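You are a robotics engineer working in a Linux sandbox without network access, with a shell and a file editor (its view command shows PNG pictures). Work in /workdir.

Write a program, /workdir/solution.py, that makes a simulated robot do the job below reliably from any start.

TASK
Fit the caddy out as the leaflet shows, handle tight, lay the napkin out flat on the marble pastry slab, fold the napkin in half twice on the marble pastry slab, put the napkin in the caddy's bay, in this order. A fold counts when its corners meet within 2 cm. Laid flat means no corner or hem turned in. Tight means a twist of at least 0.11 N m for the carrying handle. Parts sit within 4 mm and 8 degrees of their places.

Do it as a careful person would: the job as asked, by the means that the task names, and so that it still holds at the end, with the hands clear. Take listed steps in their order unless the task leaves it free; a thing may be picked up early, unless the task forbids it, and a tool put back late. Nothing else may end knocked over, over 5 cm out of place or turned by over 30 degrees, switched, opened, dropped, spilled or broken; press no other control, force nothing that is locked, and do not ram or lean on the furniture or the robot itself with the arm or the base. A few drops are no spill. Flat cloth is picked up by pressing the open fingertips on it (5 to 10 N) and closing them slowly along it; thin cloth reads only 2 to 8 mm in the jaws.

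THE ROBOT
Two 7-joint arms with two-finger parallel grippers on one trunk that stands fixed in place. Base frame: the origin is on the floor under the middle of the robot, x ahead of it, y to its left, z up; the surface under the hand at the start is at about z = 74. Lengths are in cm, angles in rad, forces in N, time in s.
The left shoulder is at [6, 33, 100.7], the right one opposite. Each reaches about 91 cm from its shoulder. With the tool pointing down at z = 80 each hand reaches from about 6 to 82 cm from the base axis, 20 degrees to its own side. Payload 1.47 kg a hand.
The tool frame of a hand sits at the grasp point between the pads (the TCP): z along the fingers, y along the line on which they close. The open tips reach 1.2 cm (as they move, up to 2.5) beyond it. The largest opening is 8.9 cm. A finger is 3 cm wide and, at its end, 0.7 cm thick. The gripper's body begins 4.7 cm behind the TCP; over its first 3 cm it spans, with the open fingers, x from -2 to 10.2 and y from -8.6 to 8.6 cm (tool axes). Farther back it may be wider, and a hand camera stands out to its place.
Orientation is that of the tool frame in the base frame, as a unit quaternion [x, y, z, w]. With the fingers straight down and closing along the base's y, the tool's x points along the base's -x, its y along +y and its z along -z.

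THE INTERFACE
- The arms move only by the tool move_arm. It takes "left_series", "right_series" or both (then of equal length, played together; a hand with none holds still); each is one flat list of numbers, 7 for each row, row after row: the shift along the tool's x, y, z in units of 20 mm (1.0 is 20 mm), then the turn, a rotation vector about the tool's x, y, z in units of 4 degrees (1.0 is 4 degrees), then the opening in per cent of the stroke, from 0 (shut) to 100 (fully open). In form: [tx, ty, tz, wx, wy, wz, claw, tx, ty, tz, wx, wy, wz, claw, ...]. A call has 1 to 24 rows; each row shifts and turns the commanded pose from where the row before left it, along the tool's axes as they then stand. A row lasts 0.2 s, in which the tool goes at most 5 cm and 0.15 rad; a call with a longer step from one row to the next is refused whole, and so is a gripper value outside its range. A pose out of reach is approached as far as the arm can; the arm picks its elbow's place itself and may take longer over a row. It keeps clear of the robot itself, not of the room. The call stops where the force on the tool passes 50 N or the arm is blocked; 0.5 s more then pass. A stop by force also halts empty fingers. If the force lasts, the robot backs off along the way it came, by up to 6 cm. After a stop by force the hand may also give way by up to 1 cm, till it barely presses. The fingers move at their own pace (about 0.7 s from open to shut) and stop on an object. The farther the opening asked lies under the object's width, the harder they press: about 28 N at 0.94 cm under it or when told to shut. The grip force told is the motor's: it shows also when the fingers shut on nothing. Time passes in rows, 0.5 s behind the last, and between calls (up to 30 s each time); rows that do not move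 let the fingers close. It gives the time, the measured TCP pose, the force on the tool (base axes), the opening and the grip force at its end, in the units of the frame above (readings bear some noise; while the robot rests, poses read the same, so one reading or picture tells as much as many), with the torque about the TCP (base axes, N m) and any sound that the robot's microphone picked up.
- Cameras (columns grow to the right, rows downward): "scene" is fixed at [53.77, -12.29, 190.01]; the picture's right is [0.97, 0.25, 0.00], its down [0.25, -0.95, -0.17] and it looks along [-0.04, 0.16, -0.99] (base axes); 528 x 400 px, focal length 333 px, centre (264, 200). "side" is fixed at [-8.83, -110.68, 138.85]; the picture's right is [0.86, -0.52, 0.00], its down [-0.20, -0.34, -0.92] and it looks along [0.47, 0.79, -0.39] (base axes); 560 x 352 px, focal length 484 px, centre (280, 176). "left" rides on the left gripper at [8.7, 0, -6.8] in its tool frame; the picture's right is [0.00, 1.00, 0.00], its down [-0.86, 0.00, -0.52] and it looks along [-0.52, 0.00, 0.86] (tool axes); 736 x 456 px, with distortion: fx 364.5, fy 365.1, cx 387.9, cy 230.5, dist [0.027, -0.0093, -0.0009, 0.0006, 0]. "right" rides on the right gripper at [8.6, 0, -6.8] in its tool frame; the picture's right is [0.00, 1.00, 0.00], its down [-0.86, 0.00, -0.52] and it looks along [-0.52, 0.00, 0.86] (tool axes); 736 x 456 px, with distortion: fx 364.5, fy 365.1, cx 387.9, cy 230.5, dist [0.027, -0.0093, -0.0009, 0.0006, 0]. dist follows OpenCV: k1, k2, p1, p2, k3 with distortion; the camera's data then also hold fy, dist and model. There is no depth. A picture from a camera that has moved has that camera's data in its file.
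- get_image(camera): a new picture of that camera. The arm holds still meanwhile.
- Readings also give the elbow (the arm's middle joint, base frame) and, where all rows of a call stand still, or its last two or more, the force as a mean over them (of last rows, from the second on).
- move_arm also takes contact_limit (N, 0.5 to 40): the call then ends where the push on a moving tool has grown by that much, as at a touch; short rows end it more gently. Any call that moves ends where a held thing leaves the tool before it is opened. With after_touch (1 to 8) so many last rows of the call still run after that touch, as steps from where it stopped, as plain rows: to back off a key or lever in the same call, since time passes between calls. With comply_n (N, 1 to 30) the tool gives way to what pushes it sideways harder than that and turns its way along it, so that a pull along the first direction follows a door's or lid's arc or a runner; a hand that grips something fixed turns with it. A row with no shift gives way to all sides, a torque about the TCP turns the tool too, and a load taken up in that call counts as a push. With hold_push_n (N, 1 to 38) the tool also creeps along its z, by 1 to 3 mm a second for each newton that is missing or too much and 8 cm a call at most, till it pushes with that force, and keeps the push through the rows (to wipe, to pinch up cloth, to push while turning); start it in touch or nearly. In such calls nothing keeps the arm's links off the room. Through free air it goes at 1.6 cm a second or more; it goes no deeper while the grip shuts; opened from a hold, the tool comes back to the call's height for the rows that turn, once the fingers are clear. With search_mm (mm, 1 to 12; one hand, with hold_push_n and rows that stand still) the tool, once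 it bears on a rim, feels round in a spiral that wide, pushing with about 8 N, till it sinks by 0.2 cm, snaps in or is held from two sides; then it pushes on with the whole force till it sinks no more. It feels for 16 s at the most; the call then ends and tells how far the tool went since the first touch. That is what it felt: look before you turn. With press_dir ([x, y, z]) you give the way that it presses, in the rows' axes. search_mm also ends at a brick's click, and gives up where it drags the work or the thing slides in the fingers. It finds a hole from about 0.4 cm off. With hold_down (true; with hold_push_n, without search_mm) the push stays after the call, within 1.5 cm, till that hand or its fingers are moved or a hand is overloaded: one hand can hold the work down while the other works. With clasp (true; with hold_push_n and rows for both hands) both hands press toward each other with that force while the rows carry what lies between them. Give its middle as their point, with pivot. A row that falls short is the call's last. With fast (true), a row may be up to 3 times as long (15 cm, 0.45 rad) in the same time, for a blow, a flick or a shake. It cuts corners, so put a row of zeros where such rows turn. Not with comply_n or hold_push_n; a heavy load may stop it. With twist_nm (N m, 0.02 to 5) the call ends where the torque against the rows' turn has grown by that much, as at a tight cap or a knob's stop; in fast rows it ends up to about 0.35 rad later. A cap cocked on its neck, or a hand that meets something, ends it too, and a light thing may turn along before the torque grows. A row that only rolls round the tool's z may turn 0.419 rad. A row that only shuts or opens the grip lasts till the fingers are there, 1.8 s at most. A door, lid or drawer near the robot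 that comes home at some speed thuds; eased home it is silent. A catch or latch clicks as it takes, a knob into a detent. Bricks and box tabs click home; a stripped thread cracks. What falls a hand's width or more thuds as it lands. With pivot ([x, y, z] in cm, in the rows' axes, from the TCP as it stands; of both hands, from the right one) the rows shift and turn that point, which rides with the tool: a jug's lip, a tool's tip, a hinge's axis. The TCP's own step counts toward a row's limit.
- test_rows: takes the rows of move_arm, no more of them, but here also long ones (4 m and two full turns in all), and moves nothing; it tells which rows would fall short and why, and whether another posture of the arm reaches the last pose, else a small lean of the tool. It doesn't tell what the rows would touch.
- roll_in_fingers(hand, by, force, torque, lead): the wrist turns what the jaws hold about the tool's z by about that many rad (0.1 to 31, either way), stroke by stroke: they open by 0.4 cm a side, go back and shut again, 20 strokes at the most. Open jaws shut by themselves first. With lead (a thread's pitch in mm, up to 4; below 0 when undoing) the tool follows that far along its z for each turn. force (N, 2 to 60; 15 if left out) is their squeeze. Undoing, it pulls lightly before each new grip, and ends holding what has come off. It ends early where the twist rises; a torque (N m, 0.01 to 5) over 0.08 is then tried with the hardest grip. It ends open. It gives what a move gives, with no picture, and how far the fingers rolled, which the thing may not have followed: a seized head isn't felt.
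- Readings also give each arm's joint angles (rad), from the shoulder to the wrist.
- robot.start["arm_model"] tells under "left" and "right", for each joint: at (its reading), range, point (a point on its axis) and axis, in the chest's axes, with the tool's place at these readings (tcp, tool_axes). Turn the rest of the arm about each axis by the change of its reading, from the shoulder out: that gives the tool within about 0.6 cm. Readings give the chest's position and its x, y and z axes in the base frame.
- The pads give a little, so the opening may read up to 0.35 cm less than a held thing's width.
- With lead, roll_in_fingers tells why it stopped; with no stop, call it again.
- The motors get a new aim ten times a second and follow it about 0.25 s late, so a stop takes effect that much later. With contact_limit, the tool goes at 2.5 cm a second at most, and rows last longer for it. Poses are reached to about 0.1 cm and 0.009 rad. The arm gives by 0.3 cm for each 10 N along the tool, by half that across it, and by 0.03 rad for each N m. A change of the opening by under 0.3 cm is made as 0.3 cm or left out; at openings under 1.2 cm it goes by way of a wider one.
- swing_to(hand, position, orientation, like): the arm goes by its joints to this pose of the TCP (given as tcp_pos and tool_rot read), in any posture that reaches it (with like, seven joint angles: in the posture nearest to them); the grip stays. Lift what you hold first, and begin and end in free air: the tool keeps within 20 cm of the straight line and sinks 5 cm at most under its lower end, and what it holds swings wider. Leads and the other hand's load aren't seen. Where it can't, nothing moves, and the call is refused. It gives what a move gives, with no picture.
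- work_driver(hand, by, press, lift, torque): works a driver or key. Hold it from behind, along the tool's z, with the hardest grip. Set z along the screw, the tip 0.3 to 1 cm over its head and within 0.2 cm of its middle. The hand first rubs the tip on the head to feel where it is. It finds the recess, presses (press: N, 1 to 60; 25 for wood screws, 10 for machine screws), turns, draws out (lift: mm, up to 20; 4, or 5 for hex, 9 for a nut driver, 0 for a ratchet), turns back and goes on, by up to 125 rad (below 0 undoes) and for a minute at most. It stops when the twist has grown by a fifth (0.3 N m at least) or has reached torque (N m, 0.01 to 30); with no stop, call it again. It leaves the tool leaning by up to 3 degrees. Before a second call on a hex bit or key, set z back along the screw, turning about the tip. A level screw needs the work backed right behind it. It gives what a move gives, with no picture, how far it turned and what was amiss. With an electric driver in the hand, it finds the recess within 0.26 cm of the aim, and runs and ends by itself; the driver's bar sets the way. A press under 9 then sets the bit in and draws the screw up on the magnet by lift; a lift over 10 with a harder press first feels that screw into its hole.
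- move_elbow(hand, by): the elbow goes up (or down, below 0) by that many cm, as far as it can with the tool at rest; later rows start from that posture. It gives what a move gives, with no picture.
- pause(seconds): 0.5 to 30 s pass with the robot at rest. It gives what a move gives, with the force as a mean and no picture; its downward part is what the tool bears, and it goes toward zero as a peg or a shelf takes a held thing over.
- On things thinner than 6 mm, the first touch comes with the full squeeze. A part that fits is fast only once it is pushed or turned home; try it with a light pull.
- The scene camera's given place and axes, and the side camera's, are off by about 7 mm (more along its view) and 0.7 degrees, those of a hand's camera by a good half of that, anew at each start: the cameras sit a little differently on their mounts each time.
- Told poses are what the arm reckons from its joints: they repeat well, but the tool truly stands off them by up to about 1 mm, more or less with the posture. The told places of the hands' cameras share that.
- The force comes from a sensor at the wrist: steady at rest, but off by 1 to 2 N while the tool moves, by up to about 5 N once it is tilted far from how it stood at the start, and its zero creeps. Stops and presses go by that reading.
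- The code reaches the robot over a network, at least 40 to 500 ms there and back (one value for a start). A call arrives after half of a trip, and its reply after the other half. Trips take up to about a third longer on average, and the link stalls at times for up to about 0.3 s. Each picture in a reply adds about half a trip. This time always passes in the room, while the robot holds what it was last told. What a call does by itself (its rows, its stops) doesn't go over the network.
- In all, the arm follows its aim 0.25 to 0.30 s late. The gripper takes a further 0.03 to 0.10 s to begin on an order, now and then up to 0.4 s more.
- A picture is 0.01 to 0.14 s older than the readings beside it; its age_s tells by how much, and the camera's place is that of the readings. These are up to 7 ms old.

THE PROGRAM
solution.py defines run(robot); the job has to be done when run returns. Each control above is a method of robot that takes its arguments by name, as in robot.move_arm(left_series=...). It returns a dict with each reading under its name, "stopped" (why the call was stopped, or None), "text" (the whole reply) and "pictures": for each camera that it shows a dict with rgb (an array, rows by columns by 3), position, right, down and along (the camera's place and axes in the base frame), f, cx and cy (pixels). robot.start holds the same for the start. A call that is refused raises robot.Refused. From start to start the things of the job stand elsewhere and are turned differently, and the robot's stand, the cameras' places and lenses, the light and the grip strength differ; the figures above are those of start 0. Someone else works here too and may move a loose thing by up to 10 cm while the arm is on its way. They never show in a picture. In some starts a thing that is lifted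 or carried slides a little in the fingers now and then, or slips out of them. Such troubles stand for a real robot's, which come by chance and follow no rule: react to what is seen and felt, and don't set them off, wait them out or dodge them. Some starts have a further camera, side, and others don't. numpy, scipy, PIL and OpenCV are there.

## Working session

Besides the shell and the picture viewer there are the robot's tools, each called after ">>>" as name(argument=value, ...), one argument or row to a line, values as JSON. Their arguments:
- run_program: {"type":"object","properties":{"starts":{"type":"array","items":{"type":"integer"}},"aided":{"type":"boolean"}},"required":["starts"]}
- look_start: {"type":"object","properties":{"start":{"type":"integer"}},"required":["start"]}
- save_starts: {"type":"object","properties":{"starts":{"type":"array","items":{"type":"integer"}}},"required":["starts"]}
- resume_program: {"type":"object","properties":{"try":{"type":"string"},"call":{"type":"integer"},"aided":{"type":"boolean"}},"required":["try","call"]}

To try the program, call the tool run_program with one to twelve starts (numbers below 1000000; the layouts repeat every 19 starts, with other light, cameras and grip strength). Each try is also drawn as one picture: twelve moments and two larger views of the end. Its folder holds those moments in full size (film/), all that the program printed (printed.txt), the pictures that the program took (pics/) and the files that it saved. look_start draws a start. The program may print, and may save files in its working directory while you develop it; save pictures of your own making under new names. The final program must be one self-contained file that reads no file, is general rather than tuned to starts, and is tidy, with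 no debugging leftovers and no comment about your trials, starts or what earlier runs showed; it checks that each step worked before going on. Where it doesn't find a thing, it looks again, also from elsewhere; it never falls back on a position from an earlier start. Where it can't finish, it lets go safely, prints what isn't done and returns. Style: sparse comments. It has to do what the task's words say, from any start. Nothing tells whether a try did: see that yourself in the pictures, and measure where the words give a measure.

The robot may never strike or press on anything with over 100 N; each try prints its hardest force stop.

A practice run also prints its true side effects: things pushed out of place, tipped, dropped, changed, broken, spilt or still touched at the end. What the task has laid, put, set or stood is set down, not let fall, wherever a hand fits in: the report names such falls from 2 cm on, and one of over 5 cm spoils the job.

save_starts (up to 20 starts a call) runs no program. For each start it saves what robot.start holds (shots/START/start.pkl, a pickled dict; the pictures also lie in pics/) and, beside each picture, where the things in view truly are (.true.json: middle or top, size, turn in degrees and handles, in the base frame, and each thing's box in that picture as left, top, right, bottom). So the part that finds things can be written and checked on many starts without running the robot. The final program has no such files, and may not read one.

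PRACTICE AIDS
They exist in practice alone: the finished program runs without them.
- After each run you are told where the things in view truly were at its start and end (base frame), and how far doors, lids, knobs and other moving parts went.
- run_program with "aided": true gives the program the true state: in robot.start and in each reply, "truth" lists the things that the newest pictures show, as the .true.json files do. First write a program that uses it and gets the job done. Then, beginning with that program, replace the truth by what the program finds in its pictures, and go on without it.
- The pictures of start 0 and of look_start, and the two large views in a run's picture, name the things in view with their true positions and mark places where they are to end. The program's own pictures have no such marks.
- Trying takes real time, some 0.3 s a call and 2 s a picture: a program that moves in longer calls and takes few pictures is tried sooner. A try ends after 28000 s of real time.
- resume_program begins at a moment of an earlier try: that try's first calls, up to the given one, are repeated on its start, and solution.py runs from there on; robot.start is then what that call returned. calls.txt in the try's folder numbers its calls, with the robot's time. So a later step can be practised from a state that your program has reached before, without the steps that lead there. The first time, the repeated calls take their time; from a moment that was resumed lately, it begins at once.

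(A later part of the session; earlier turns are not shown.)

```bash
cd /workdir; sed -n 275,292p src/cloth_do.py; cat src/cloth_see.py
```

```text
    def doable(self, stations, way):
        rig = self.rig
        order = sorted(HANDS[::-1], key=lambda hand: hand in stations[0])
        before = [{hand: rig.in_reach(hand, stations[0][hand][0] + 9 * UP, stations[0][hand][1])
                   if hand in stations[0] else rig.parked(hand)} for hand in order]
        after = [self.leaving(stations[-1], way, 3, 4, None), {"left": rig.parked("left")}]
        return rig.possible(before + stations + after)

    def choose(self, options, paths, test=True):
        """The best of the (worth, hold) options that can be done, as (merit, hold, path, stations)."""
        best = (-np.inf,)
        for worth, hold in sorted(options, key=lambda option: -option[0]):
            if worth + 3 * AMPLE + 2 < best[0] or any(hold.like(other) for other in self.barred):
                continue
            shares = self.shares(hold)
            for merit, path in sorted(paths(hold) if shares[0][0] > 0 else [], key=lambda option: -option[0]):
                for bound, hands in shares:
                    least = max((best[0] + 0.1 - worth - merit) / 2, 0)
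# ---------------------------------------------------------------- seeing the napkin

SIDE = 33.0
PITCH = SIDE / 8
STRIPE = 0.75
CHECK = PITCH - STRIPE


def disc(radius):
    size = 2 * int(round(radius)) + 1
    return cv2.getStructuringElement(cv2.MORPH_ELLIPSE, (size, size))


def largest(mask):
    labels, _ = ndimage.label(mask)
    return ndimage.binary_fill_holes(labels == 1 + np.argmax(np.bincount(labels.ravel())[1:]))


class Hem:
    """A straight stretch of the napkin's own edge, with the cloth on its left."""

    def __init__(self, start, end):
        self.ends, self.length, self.way = np.array([start, end]), norm(end - start), unit(end - start)
        self.inward = across(self.way)
        self.checks, self.corner = [], [0.0, 0.0]


def edges_of(shape):
    corners = shape.corners()
    return [Hem(start, end) for start, end in zip(corners, np.roll(corners, -1, 0))]


class Cloth:
    """The napkin as pictures from above show it: outline, whole checks and hems."""

    def __init__(self, views, centre, z, slab):
        self.grid = grid = Grid(centre, 42, 0.125, z)
        self.rgb, self.seen = np.zeros(grid.shape + (3,), np.uint8), np.zeros(grid.shape, bool)
        for view in views:
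            seen = view.sees(grid.points)
            self.rgb[seen], self.seen = view.sample(view.rgb, grid.points)[seen], self.seen | seen
        self.tone = greenness(self.rgb)
        sure = self.seen & (self.tone > 0.25)
        if sure.sum() * grid.step ** 2 < 30:
            raise Failed("the napkin is not in view")
        green = (self.seen & (self.tone > 0.33 * np.median(self.tone[sure]))).astype(np.uint8)
        green = cv2.morphologyEx(green, cv2.MORPH_OPEN, disc(1))
        self.mask = self._with_border(largest(cv2.morphologyEx(green, cv2.MORPH_CLOSE, disc(1.1 / grid.step))), slab)
        self.green = (green > 0) & self.mask
        self.area = self.mask.sum() * grid.step ** 2
        self.centre = grid.xy[self.mask].mean(0)
        self.cut = grid.xy[ndimage.binary_dilation(self.mask, iterations=8) & ~self.seen]
        contour = max(cv2.findContours(self.mask.astype(np.uint8), cv2.RETR_EXTERNAL,
                                       cv2.CHAIN_APPROX_NONE)[0], key=len)
        self.outline = grid.place(contour[:, 0, ::-1])
        if cv2.contourArea(self.outline.astype(np.float32), oriented=True) < 0:
            self.outline = self.outline[::-1]
        self.checks = self._whole_checks()
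        self.hems = self._hems()

    def _with_border(self, mask, slab):
        """Adds the pale stripes along the edge, which are yellower than the marble beside them."""
        logs = np.log(cv2.GaussianBlur(self.rgb.astype(np.float32), (0, 0), 1.0) + 4)
        tint, away = logs[..., 1] - logs[..., 2], ndimage.distance_transform_edt(~mask) * self.grid.step
        marble = self.seen & (slab.margin(self.grid.xy) > 0.5)
        ring = (marble & (away > 1.3) & (away < 3)).astype(np.float32)
        beside = cv2.GaussianBlur(tint * ring, (0, 0), 12) / (cv2.GaussianBlur(ring, (0, 0), 12) + 1e-6)
        pale = marble & (away < 1.1) & (tint > beside + 0.065)
        return largest(mask | cv2.morphologyEx((mask | pale).astype(np.uint8), cv2.MORPH_OPEN, disc(2)))

    @cached_property
    def shape(self):
        """The rectangle that fits the outline best."""
        centre, size, angle = cv2.minAreaRect(self.outline.astype(np.float32))
        rect = Rect(centre, math.radians(angle), size)
        for _ in range(3):
            local = rect.local(self.outline)
            axis = np.argmin(rect.size / 2 - abs(local), 1)
            sides = [local[(axis == i) & (sign * local[:, i] > 0)] for i in (0, 1) for sign in (-1, 1)]
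            if min(map(len, sides)) < 10:
                break
            spread = np.concatenate([(side - side.mean(0)) @ (1, 1j) * (1j if i < 2 else 1) for i, side in enumerate(sides)])
            low, high = np.reshape([np.median(side[:, i // 2]) for i, side in enumerate(sides)], (2, 2)).T
            rect = Rect(rect.world((low + high) / 2), rect.angle + np.angle((spread ** 2).sum()) / 2, high - low)
        return rect

    @cached_property
    def corners(self):
        """Where the straight lines along the outline's four sides cross."""
        lines = []
        for edge in edges_of(self.shape):
            along, inward = ((self.outline - edge.ends.mean(0)) @ way for way in (edge.way, edge.inward))
            weight, line = 1.0 * ((abs(along) < edge.length / 2 - 1.5) & (inward < 4)), np.zeros(2)
            for _ in range(8 * (weight.sum() > 10)):
                line = np.polyfit(along, inward, 1, w=weight / np.hypot(1, (inward - np.polyval(line, along)) / 0.25))
            normal = edge.inward - line[0] * edge.way
            lines.append((*normal, normal @ edge.ends.mean(0) + line[1]))
        lines = np.array(lines)
        return np.array([np.linalg.lstsq(pair[:, :2], pair[:, 2], rcond=None)[0] for pair in np.stack([np.roll(lines, 1, 0), lines], 1)])

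    @cached_property
    def edges(self):
        return [Hem(start, end) for start, end in zip(self.corners, np.roll(self.corners, -1, 0))]

    @cached_property
    def dents(self):
        """Where the outline falls short of a whole napkin's, as (depth, place on the outline, way out)."""
        dents = []
        for index, edge in enumerate(self.edges):
            before, after = self.edges[index - 1], self.edges[index - 3]
            out = -unit(edge.inward + before.inward)
            near = self.outline[np.argmin(np.linalg.norm(self.outline - edge.ends[0], axis=1))]
            gap = norm(near - edge.ends[0])
            dents.append((gap, near, out if gap < 1.5 else unit(out + unit(edge.ends[0] - near))))
            along, inward = ((self.outline - edge.ends[0]) @ way for way in (edge.way, edge.inward))
            for share in (0.27, 0.73):
                notch = inward * ((inward < 8) & (abs(along - share * edge.length) < 0.23 * edge.length)
                                  & (np.minimum(along, edge.length - along) > 2 + 1.5 * inward))
                short = SIDE - before.length - share * (after.length - before.length)
                place = self.outline[np.argmax(notch)] if notch.max() > short else edge.ends[0] + share * edge.length * edge.way
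                dents.append((max(notch.max(), short), place, -edge.inward))
        return dents

    def covers(self, xy):
        return self.grid.read(self.mask, xy) > 0.5

    def _whole_checks(self):
        checks = []
        labels, _ = ndimage.label(self.green)
        for index, box in enumerate(ndimage.find_objects(labels), 1):
            xy = self.grid.xy[box][labels[box] == index]
            area = len(xy) * self.grid.step ** 2
            if not 0.72 * CHECK ** 2 < area < 1.3 * CHECK ** 2:
                continue
            centre = xy.mean(0)
            angle = (np.angle(np.sum(((xy - centre) @ [1, 1j]) ** 4)) + np.pi) / 4
            local = (xy - centre) @ np.array([ray(angle), across(ray(angle))]).T
            sides = np.ptp(local, axis=0)
            if area > 0.86 * sides.prod() and np.all(abs(sides - CHECK) < 0.65):
                checks.append((centre, angle))
        return checks

    def _hems(self):
        hems = []
        probe = np.array([(out, side) for out in (1.5, 2.2, 2.9) for side in (-1.1, 0, 1.1)])
        for (centre, angle), quarter in itertools.product(self.checks, range(4)):
            out = ray(angle + quarter * np.pi / 2)
            edge = centre + out * CHECK / 2
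            beyond = edge + probe @ np.array([out, across(out)])
            if self.covers(beyond).any() or self.grid.read(self.seen, beyond).min() < 0.5:
                continue
            found = Hem(*self._follow(self.outline[np.argmin(np.linalg.norm(self.outline - edge, axis=1))], across(out)))
            if abs(found.way @ out) > 0.13 or not -0.5 < (edge - found.ends[0]) @ found.inward < STRIPE + 0.5:
                continue
            for hem in hems:
                if np.linalg.norm(hem.ends - found.ends, axis=1).max() < 2.5:
                    break
            else:
                hems.append(hem := found)
            hem.checks.append(centre)
        for hem, other, end in itertools.product(hems, hems, (0, 1)):
            if abs(other.way @ hem.way) < 0.25 and norm(other.ends[1 - end] - hem.ends[end]) < 2.6:
                reach = (other.ends[0] - hem.ends[0]) @ other.inward / (hem.way @ other.inward)
                gap = np.linalg.norm(self.outline - hem.ends[0] - reach * hem.way, axis=1).min()
                hem.corner[end] = 1.0 if gap < 0.55 else 0.5
        return [hem for hem in hems if len(hem.checks) > 1 or any(hem.corner)]

    def tips(self):
        """Jutting points of the outline as (likeness to a true corner, place, way out), best first."""
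        steps = np.linalg.norm(np.diff(self.outline, axis=0, append=self.outline[:1]), axis=1)
        run = np.cumsum(steps) - steps

        def outline_at(offset):
            return np.stack([np.interp(run + offset, run, xy, period=steps.sum()) for xy in self.outline.T], -1)

        arms = [(outline_at(5.0 * side) - outline_at(0.5 * side)) @ [1, 1j] for side in (-1, 1)]
        bend = np.angle(-arms[1] / arms[0])
        slope = np.gradient(cv2.GaussianBlur(self.tone, (0, 0), 1.0))
        slope = (slope[0] + 1j * slope[1]) * ndimage.binary_erosion(self.mask, iterations=6)
        weave = slope ** 4 / (abs(slope) ** 2 + 1e-9)
        tips = []
        for i in np.flatnonzero((bend > 0.6) & (bend == ndimage.maximum_filter1d(bend, 41, mode="wrap"))):
            out = np.angle(-sum(arm[i] / abs(arm[i]) for arm in arms))
            near = np.linalg.norm(self.grid.xy - self.outline[i], axis=-1) < 8.0
            grain = weave[near].sum() / (abs(weave[near]).sum() + 1e-9)
            square = np.mean([np.real(grain * np.conj(arm[i] / abs(arm[i])) ** 4) for arm in arms])
            tips.append((square - 0.6 * abs(bend[i] - np.pi / 2), self.outline[i], ray(out)))
        return sorted(tips, key=lambda tip: -tip[0])

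    def _follow(self, point, way):
        """The ends of the straight run of the outline through a point."""
        count = len(self.outline)
        middle = int(np.argmin(np.linalg.norm(self.outline - point, axis=1)))
        ring = np.roll(self.outline, count // 2 - middle, axis=0)
        for tolerance in (0.7, 0.9, 1.0):
            off = np.flatnonzero(abs((ring - point) @ across(way)) > tolerance)
            first = off[off < count // 2].max(initial=-1) + 1
            run = ring[first:off[off > count // 2].min(initial=count)]
            along = (run - point) @ way
            core = run[(along > along.min() + 0.8) & (along < along.max() - 0.8)]
            if len(core) > 20:
                point, fitted = core.mean(0), np.linalg.svd(core - core.mean(0), full_matrices=False)[2][0]
                way = fitted * np.sign(fitted @ way)
        along, off = (run - point) @ way, (run - point) @ across(way)
        ends = []
        for limit, sign in ((along.min(), 1), (along.max(), -1)):
            near = abs(along - limit - 2.0 * sign) < 1.0
            ends.append(point + limit * way + (np.median(off[near]) if near.any() else 0) * across(way))
        return ends
```

```bash
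cd /workdir; cat src/core.py
```

```text
"""Fits out the table caddy, then lays out, folds and stows the napkin."""
import copy
import itertools
import math
from contextlib import suppress
from functools import cached_property

import cv2
import numpy as np
from scipy import ndimage
from scipy.optimize import least_squares
from scipy.spatial.transform import Rotation

HANDS = ("left", "right")
UP = np.array([0.0, 0.0, 1.0])
STROKE = 8.9
TIP, FINGER = 2.45, 1.5
CAMERA = np.array([8.7, 0, -6.8])


class Failed(Exception):
    """A step that cannot be done."""


class Halted(Exception):
    """A move that ended before its goal."""


class Slipped(Halted):
    """A move that ended because a held thing left the fingers."""


# ---------------------------------------------------------------- geometry

def unit(v):
    v = np.asarray(v, float)
    return v / (np.linalg.norm(v, axis=-1, keepdims=True) + 1e-12)


def norm(v):
    return float(np.linalg.norm(v))


def wrap(angle):
    return (angle + np.pi) % (2 * np.pi) - np.pi


def ray(angle):
    return np.array([math.cos(angle), math.sin(angle)])


def bearing(v):
    return math.atan2(v[1], v[0])


def across(v):
    return np.array([-v[1], v[0]])


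def at(xy, z):
    xy = np.asarray(xy, float)[..., :2]
    return np.concatenate([xy, np.broadcast_to(z, xy.shape[:-1])[..., None]], -1)


def ramp(value, zero, one):
    return np.clip((value - zero) / (one - zero), 0, 1)


def turn(rotvec):
    return Rotation.from_rotvec(rotvec).as_matrix()


def rotvec(matrix):
    return Rotation.from_matrix(matrix).as_rotvec()


def swing(start, end):
    """The rotation vector of the shortest turn from one direction to another."""
    normal = np.cross(start, end)
    return unit(normal) * math.atan2(norm(normal), np.dot(start, end))


def tool(heading, lean=0.0, toward=None):
    """Tool axes with the camera's side at `heading` and the fingers leaning toward `toward`."""
    c, s = ray(heading)
    toward = heading if toward is None else toward
    tilt = np.stack([lean * np.sin(toward), -lean * np.cos(toward), 0 * lean], -1)
    return turn(tilt) @ np.array([[c, s, 0], [s, -c, 0], [0, 0, -1.0]])


def split(axes):
    """Tool axes as (swing away from straight down, heading)."""
    tilt = swing(-UP, axes[:, 2])
    return tilt, bearing(turn(-tilt) @ axes[:, 0])


def aimed(eye, target, heading):
    """The pose at which the hand's camera stands at `eye` and has `target` in the clear part of its picture."""
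    axes = tool(heading)
    axes = turn(swing(axes @ (-0.36, 0, 0.93), target - eye)) @ axes
    return eye - axes @ CAMERA, axes


def tip_length(width):
    return float(np.interp(width, [0, 1.7, 3.5, 5.3, 7.1, 8.9], [2.45, 2.52, 2.44, 2.25, 1.83, 1.22]))


def lattice(*axes):
    return np.stack(np.meshgrid(*axes, indexing="ij"), -1).reshape(-1, len(axes)).astype(float)


class Rect:
    def __init__(self, centre, angle, size=(0, 0)):
        self.centre, self.angle, self.size = np.asarray(centre, float)[:2], angle, np.asarray(size, float)
        self.axes = np.array([ray(angle), across(ray(angle))])

    def local(self, xy):
        return (np.asarray(xy, float)[..., :2] - self.centre) @ self.axes.T

    def world(self, local):
        return self.centre + np.asarray(local, float)[..., :2] @ self.axes

    def margin(self, xy):
        """How far inside the rectangle; below zero outside."""
        return (self.size / 2 - abs(self.local(xy))).min(-1)

    def corners(self):
        return self.world(np.array([(-1, -1), (1, -1), (1, 1), (-1, 1)]) * self.size / 2)


# ---------------------------------------------------------------- pictures

def pixel_values(image, pixels):
    flat = pixels.astype(np.float32).reshape(-1, 2)
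    values = cv2.remap(image, np.resize(flat, (len(flat) // 512 + 1, 512, 2)), None, cv2.INTER_LINEAR)
    return values.reshape((-1,) + image.shape[2:])[:len(flat)].reshape(pixels.shape[:-1] + image.shape[2:])


class View:
    """A picture with the place of its camera."""

    def __init__(self, picture, hand=None, pose=None, width=None, mount=None, white=None):
        self.rgb = np.asarray(picture["rgb"])
        self.hand, self.pose, self.width, self.white = hand, pose, width, white
        axes = np.array([picture["right"], picture["down"], picture["along"]], float).T
        self.told = (np.array(picture["position"], float), Rotation.from_matrix(axes).as_matrix())
        self.focal = np.array([picture["f"], picture.get("fy", picture["f"])], float)
        self.centre = np.array([picture["cx"], picture["cy"]], float) - 0.5
        self.dist = np.array(picture.get("dist", np.zeros(5)), float)
        self.correct(np.zeros(6) if mount is None else mount)
        self.clear = np.ones(self.rgb.shape[:2], np.float32)
        if pose is not None:
            half, tip = width / 2, tip_length(width) + 0.3
            for side in (-1, 1):
                corners = [(x, side * y, z) for x in (-1.8, 1.8)
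                           for y, z in ((half - 0.2, tip), (half + 1.2, tip), (half - 0.2, -4.7),
                                        (half + 2.4, tip - 4.2), (half + 4.4, -4.7))]
                self.hide(pose[0] + np.array(corners) @ pose[1].T)

    def correct(self, mount):
        origin, axes = self.told
        self.origin, self.axes = origin + axes @ mount[:3], axes @ turn(mount[3:])
        return self

    def hide(self, points):
        cv2.fillConvexPoly(self.clear, cv2.convexHull(self.project(points).round().astype(np.int32)), 0)

    def without(self, hulls):
        """The same picture with these bodies masked."""
        view = copy.copy(self)
        view.clear = self.clear.copy()
        for points in hulls:
            if ((points - self.origin) @ self.axes[:, 2]).min() > 1:
                view.hide(points)
        return view

    def _distort(self, x, y):
        k1, k2, p1, p2, k3 = self.dist
        x, y = np.clip(x, -9, 9), np.clip(y, -9, 9)
        r2 = np.minimum(x * x + y * y, 2.5)
        gain = 1 + r2 * (k1 + r2 * (k2 + r2 * k3))
        return (x * gain + 2 * p1 * x * y + p2 * (r2 + 2 * x * x),
                y * gain + p1 * (r2 + 2 * y * y) + 2 * p2 * x * y)

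    def project(self, points):
        local = (np.asarray(points, float) - self.origin) @ self.axes
        depth = np.maximum(local[..., 2], 1e-3)
        x, y = self._distort(local[..., 0] / depth, local[..., 1] / depth)
        return np.stack([x, y], -1) * self.focal + self.centre

    def sample(self, image, points):
        return pixel_values(image, self.project(points))

    def sees(self, points):
        return self.sample(self.clear, points) > 0.99

    @cached_property
    def soft(self):
        return cv2.GaussianBlur(self.rgb.astype(np.float32), (0, 0), 0.8) + 4

    @cached_property
    def paints(self):
        """How much each pixel looks like each of the things' surfaces, from 0 to 1."""
        red, light, blue = np.moveaxis(np.log(self.soft / np.float32(self.white)), -1, 0)
        red, blue = red - light, blue - light
        walnut = ramp(red + 0.6 * blue, 0.09, 0.16) * ramp(light, -0.45, -0.7)
        return {"silver": ramp(blue, -0.2, -0.08) * ramp(red, 0.14, 0.07) * ramp(light, -1.3, -0.9),
                "cream": ramp(light, -0.95, -0.65) * ramp(blue, -0.48, -0.33),
                "black": ramp(light, -0.85, -1.25) * (1 - walnut * ramp(blue, -0.35, -0.25)),
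                "green": ramp(red + 0.38 * blue, -0.04, -0.12) * ramp(red, 0.17, 0.1),
                "yellow": ramp(blue, -0.42, -0.62) * ramp(red, 0.07, 0.13) * ramp(red + 0.4 * blue, 0.05, 0.0),
                "walnut": walnut, "dark": ramp(light, -0.6, -1.0)}


class Grid:
    """A level map: rows run along x, columns along y."""

    def __init__(self, centre, half, step, z):
        self.step, self.z = step, z
        self.corner = np.asarray(centre[:2], float) - half
        self.shape = tuple(int(round(n)) + 1 for n in 2 * np.broadcast_to(half, 2) / step)
        self.xy = self.place(np.moveaxis(np.indices(self.shape), 0, -1))
        self.points = at(self.xy, z)

    def place(self, cells):
        return self.corner + np.asarray(cells, float) * self.step

    def cell(self, xy):
        return (np.asarray(xy, float)[..., :2] - self.corner) / self.step

    def read(self, image, xy):
        return pixel_values(image.astype(np.float32), self.cell(xy)[..., ::-1])


def fit_edges(views, curves, spread, reaches=(6, 3.5, 2.5)):
    """Shifts a model onto the edges in the pictures; gives the shift and the share of edges found in place.

    curves(view, shift) gives the edge points in sight as a function of the shift, and their directions.
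    Each picture may also be off by about a pixel as a whole.
    """
    count, spread = len(spread), np.array(spread, float)
    x = np.zeros(count + 2 * len(views))
    for reach in reaches:
        steps, slopes, gaps, weights, total = np.arange(-reach, reach + 0.1, 0.5), [], [], [], 0
        for index, view in enumerate(views):
            points, ways = curves(view, x[:count] * spread)
            pixels = view.project(points(x[:count] * spread))
            normals = unit(view.project(points(x[:count] * spread) + 0.01 * ways) - pixels)[:, ::-1] * (-1, 1)
            slope, own = np.zeros((len(pixels), len(x))), slice(count + 2 * index, count + 2 * index + 2)
            for i, nudge in enumerate(0.01 * np.eye(count)):
                slope[:, i] = 100 * ((view.project(points((x[:count] + nudge) * spread)) - pixels) * normals).sum(1)
            slope[:, own] = 0.6 * normals
            probes = (pixels + 0.6 * x[own])[:, None] + steps[:, None] * normals[:, None]
            ahead, behind = (pixel_values(view.soft, probes + side * normals[:, None]) for side in (1, -1))
            change = (ahead - behind) / (ahead + behind + 1).mean(1, keepdims=True)
            change = 2 * np.linalg.norm(2 * change - change[..., 1:2] * (1.6, 1.3, 1.6), axis=-1)
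            peak = np.argmax(change * np.exp(-0.7 * (steps / reach) ** 2), 1)
            strength = change[np.arange(len(peak)), peak]
            near = np.maximum(change - 0.7 * strength[:, None], 0) * (abs(steps - steps[peak, None]) < 2.1) + 1e-9
            seen = pixel_values(view.clear, probes).min(1) > 0.99
            slopes.append(slope)
            gaps.append(near @ steps / near.sum(1) + slope @ x)
            weights.append(seen * ramp(strength, 0.05, 0.14))
            total += seen.sum()
        slopes, gaps, weights = map(np.concatenate, (slopes, gaps, weights))
        for _ in range(8):
            misfit = slopes @ x - gaps
            trust = 0.5 * weights / (1 + (misfit / (0.25 * reach)) ** 2)
            x = np.linalg.solve(slopes.T * trust @ slopes + np.eye(len(x)), slopes.T * trust @ gaps)
    return x[:count] * spread, float(weights @ ramp(abs(misfit), 1.6, 0.8) / max(total, 20))


# ---------------------------------------------------------------- robot

class Rig:
    """The two arms and their cameras, addressed by poses in the base frame."""

    def __init__(self, robot):
        self.robot, self.state = robot, robot.start
        self.grip = dict.fromkeys(HANDS, 100.0)
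        self.mount, self.white = {}, {}
        chest = np.array(robot.start["chest position"], float)
        model = robot.start["arm_model"]
        self.shoulder = {hand: chest + model[hand]["point"][0] for hand in HANDS}
        self.sense = {hand: -np.sign(np.dot(model[hand]["axis"][6], model[hand]["tool_axes"][2]))
                      for hand in HANDS}
        self.home = {hand: [*model[hand]["at"][:6], 0.0] for hand in HANDS}
        self.table = 74.0

    def pose(self, hand):
        return (np.array(self.state[hand + "_tcp_pos"], float),
                Rotation.from_quat(self.state[hand + "_tool_rot"]).as_matrix())

    def width(self, hand):
        return float(self.state[hand + "_gripper_width"])

    def force(self, hand):
        return np.array(self.state.get(hand + "_mean force", self.state[hand + "_ft_force"]), float)

    def outward(self, hand, point):
        return bearing(np.asarray(point)[:2] - self.shoulder[hand][:2])

    def wrist(self, hand):
        """How far the camera's side is turned from pointing away from the shoulder."""
        position, axes = self.pose(hand)
        joint = self.sense[hand] * self.state[hand + "_joint angles"][6]
        return joint + wrap(split(axes)[1] - self.outward(hand, position) - joint)

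    def slack(self, hand, position, axes):
        """How much farther the arm could stretch, or fold, at this pose."""
        arm = position - 24.7 * axes[..., 2] - self.shoulder[hand]
        along = (arm * axes[..., 2]).sum(-1)
        stretch = np.hypot(along, np.sqrt((arm * arm).sum(-1) - along ** 2) - 7.6)
        return np.min([64.4 - stretch, np.linalg.norm(arm[..., :2], axis=-1) - 20.0, position[..., 0] - 21.0], axis=0)

    def in_reach(self, hand, position, axes):
        """The nearest pose toward or away from the shoulder that the arm reaches."""
        shifts = np.arange(-40, 40, 0.5)
        positions = position + np.outer(shifts, at(ray(self.outward(hand, position)), 0))
        return positions[np.argmax(np.minimum(self.slack(hand, positions, axes), 0.6) - 0.01 * abs(shifts))], axes

    def call(self, name, **arguments):
        try:
            self.state = getattr(self.robot, name)(**arguments)
        except self.robot.Refused as refusal:
            raise Halted(str(refusal)) from refusal
        return self.state["stopped"]

    def look(self, camera):
        hand = ()
        if camera in HANDS:
            self.call("pause", seconds=0.5)
            hand = camera, self.pose(camera), self.width(camera), self.mount.get(camera)
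        return View(self.picture(camera), *hand, white=self.white.get(camera))

    def picture(self, camera):
        return self.robot.get_image(camera=camera)["pictures"][camera]

    def leg(self, hand, start, end, wrist, step):
        """The poses between two poses, turning the way that the wrist can."""
        (p0, r0), (p1, r1) = start, end
        (swing0, heading0), (swing1, heading1) = split(r0), split(r1)
        spin = wrap(heading1 - heading0)
        after = wrist + spin - wrap(self.outward(hand, p1) - self.outward(hand, p0))
        if abs(after) > max(np.pi, abs(wrist)) and abs(spin) > 0.15:
            spin, after = spin - math.copysign(2 * np.pi, after), after - math.copysign(2 * np.pi, after)
        tilt = norm(swing1 - swing0)
        turning = math.hypot(spin, tilt) + 0.3 * min(abs(spin), tilt)
        count = max(norm(p1 - p0) / step, turning / 0.145, 1)

        def pose_at(t):
            return p0 + t * (p1 - p0), turn(swing0 + t * (swing1 - swing0)) @ tool(heading0 + t * spin)

        return math.ceil(count - 1e-6), pose_at, after

    def trace(self, stations, step=4.5):
        """Each hand's (position, axes, grip) row by row, through stations that give hands such a triple.

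        None keeps a value; a station may also give its own "step" and a least number of "rows".
        """
        hands = [hand for hand in HANDS if any(hand in station for station in stations)]
        trace = {hand: [(*self.pose(hand), self.grip[hand])] for hand in hands}
        wrist = {hand: self.wrist(hand) for hand in hands}
        for station in stations:
            legs = {}
            for hand in hands:
                given = tuple(station.get(hand, ())) + (None,) * 3
                position, axes, grip = (old if new is None else new for old, new in zip(trace[hand][-1], given))
                rows, pose_at, wrist[hand] = self.leg(hand, trace[hand][-1][:2], (position, axes), wrist[hand],
                                                      station.get("step", step))
                legs[hand] = rows, pose_at, float(np.clip(grip, 0, 100))
            count = max(max(rows for rows, _, _ in legs.values()), station.get("rows", 1))
            for hand, (_, pose_at, grip) in legs.items():
                trace[hand] += [(*pose_at((i + 1) / count), grip) for i in range(count)]
        return trace

    def play(self, rows, **options):
        """Runs rows for one hand or both; tells whether they ended at a touch that was asked for."""
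        total = len(next(iter(rows.values())))
        size = math.ceil(total / math.ceil(total / 24))
        for first in range(0, total, size):
            parts = {hand: part[first:first + size] for hand, part in rows.items()}
            self.grip.update({hand: part[-1][6] for hand, part in parts.items()})
            stopped = self.call("move_arm", **options, **{hand + "_series": [float(v) for row in part for v in row]
                                                          for hand, part in parts.items()})
            if stopped and "left the tool" in stopped:
                raise Slipped(stopped)
            if stopped and ("passed its limit" in stopped or "blocked" in stopped):
                raise Halted(stopped)
            if stopped:
                return True
        return False

    @staticmethod
    def rows(trace):
        return [[*(r0.T @ (p1 - p0) / 2), *(np.degrees(rotvec(r0.T @ r1)) / 4), grip]
                for (p0, r0, _), (p1, r1, grip) in zip(trace, trace[1:])]

    def possible(self, stations):
        """Asks the robot whether its arms could follow the stations."""
        series = {}
        for hand, trace in self.trace(stations).items():
            picks = np.unique(np.linspace(0, len(trace) - 1, 25).round().astype(int))
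            series[hand + "_series"] = np.ravel(self.rows([trace[i] for i in picks])).tolist()
        try:
            return "fall short" not in self.robot.test_rows(**series)["text"]
        except self.robot.Refused:
            return True

    def move(self, stations, step=4.5, **options):
        traces = self.trace(stations, step)
        touched = self.play({hand: self.rows(trace) for hand, trace in traces.items()}, **options)
        if not options and any(norm(self.pose(hand)[0] - trace[-1][0]) > 1.5 for hand, trace in traces.items()):
            raise Halted("a pose is out of reach")
        return touched

    def go(self, hand, *stops, step=4.5, **options):
        return self.move([{hand: stop} for stop in stops], step, **options)

    def above(self, hand, height, grip=None):
        """The hand's pose, raised if it is lower than this over the table."""
        position, axes = self.pose(hand)
        return *self.in_reach(hand, at(position, max(position[2], self.table + height)), axes), grip

    def over(self, hand, spot, height, offset=(0, 0)):
        """The pose for a picture of a spot on the table."""
        eye = at(np.add(spot[:2], offset), self.table + height)
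        return self.in_reach(hand, *aimed(eye, at(spot, self.table), self.outward(hand, spot)))

    def parked(self, hand):
        side = np.sign(self.shoulder[hand][1])
        return at(self.shoulder[hand][:2] + [34, 10 * side], self.table + 34), tool(0.3 * side, 0.25)
```

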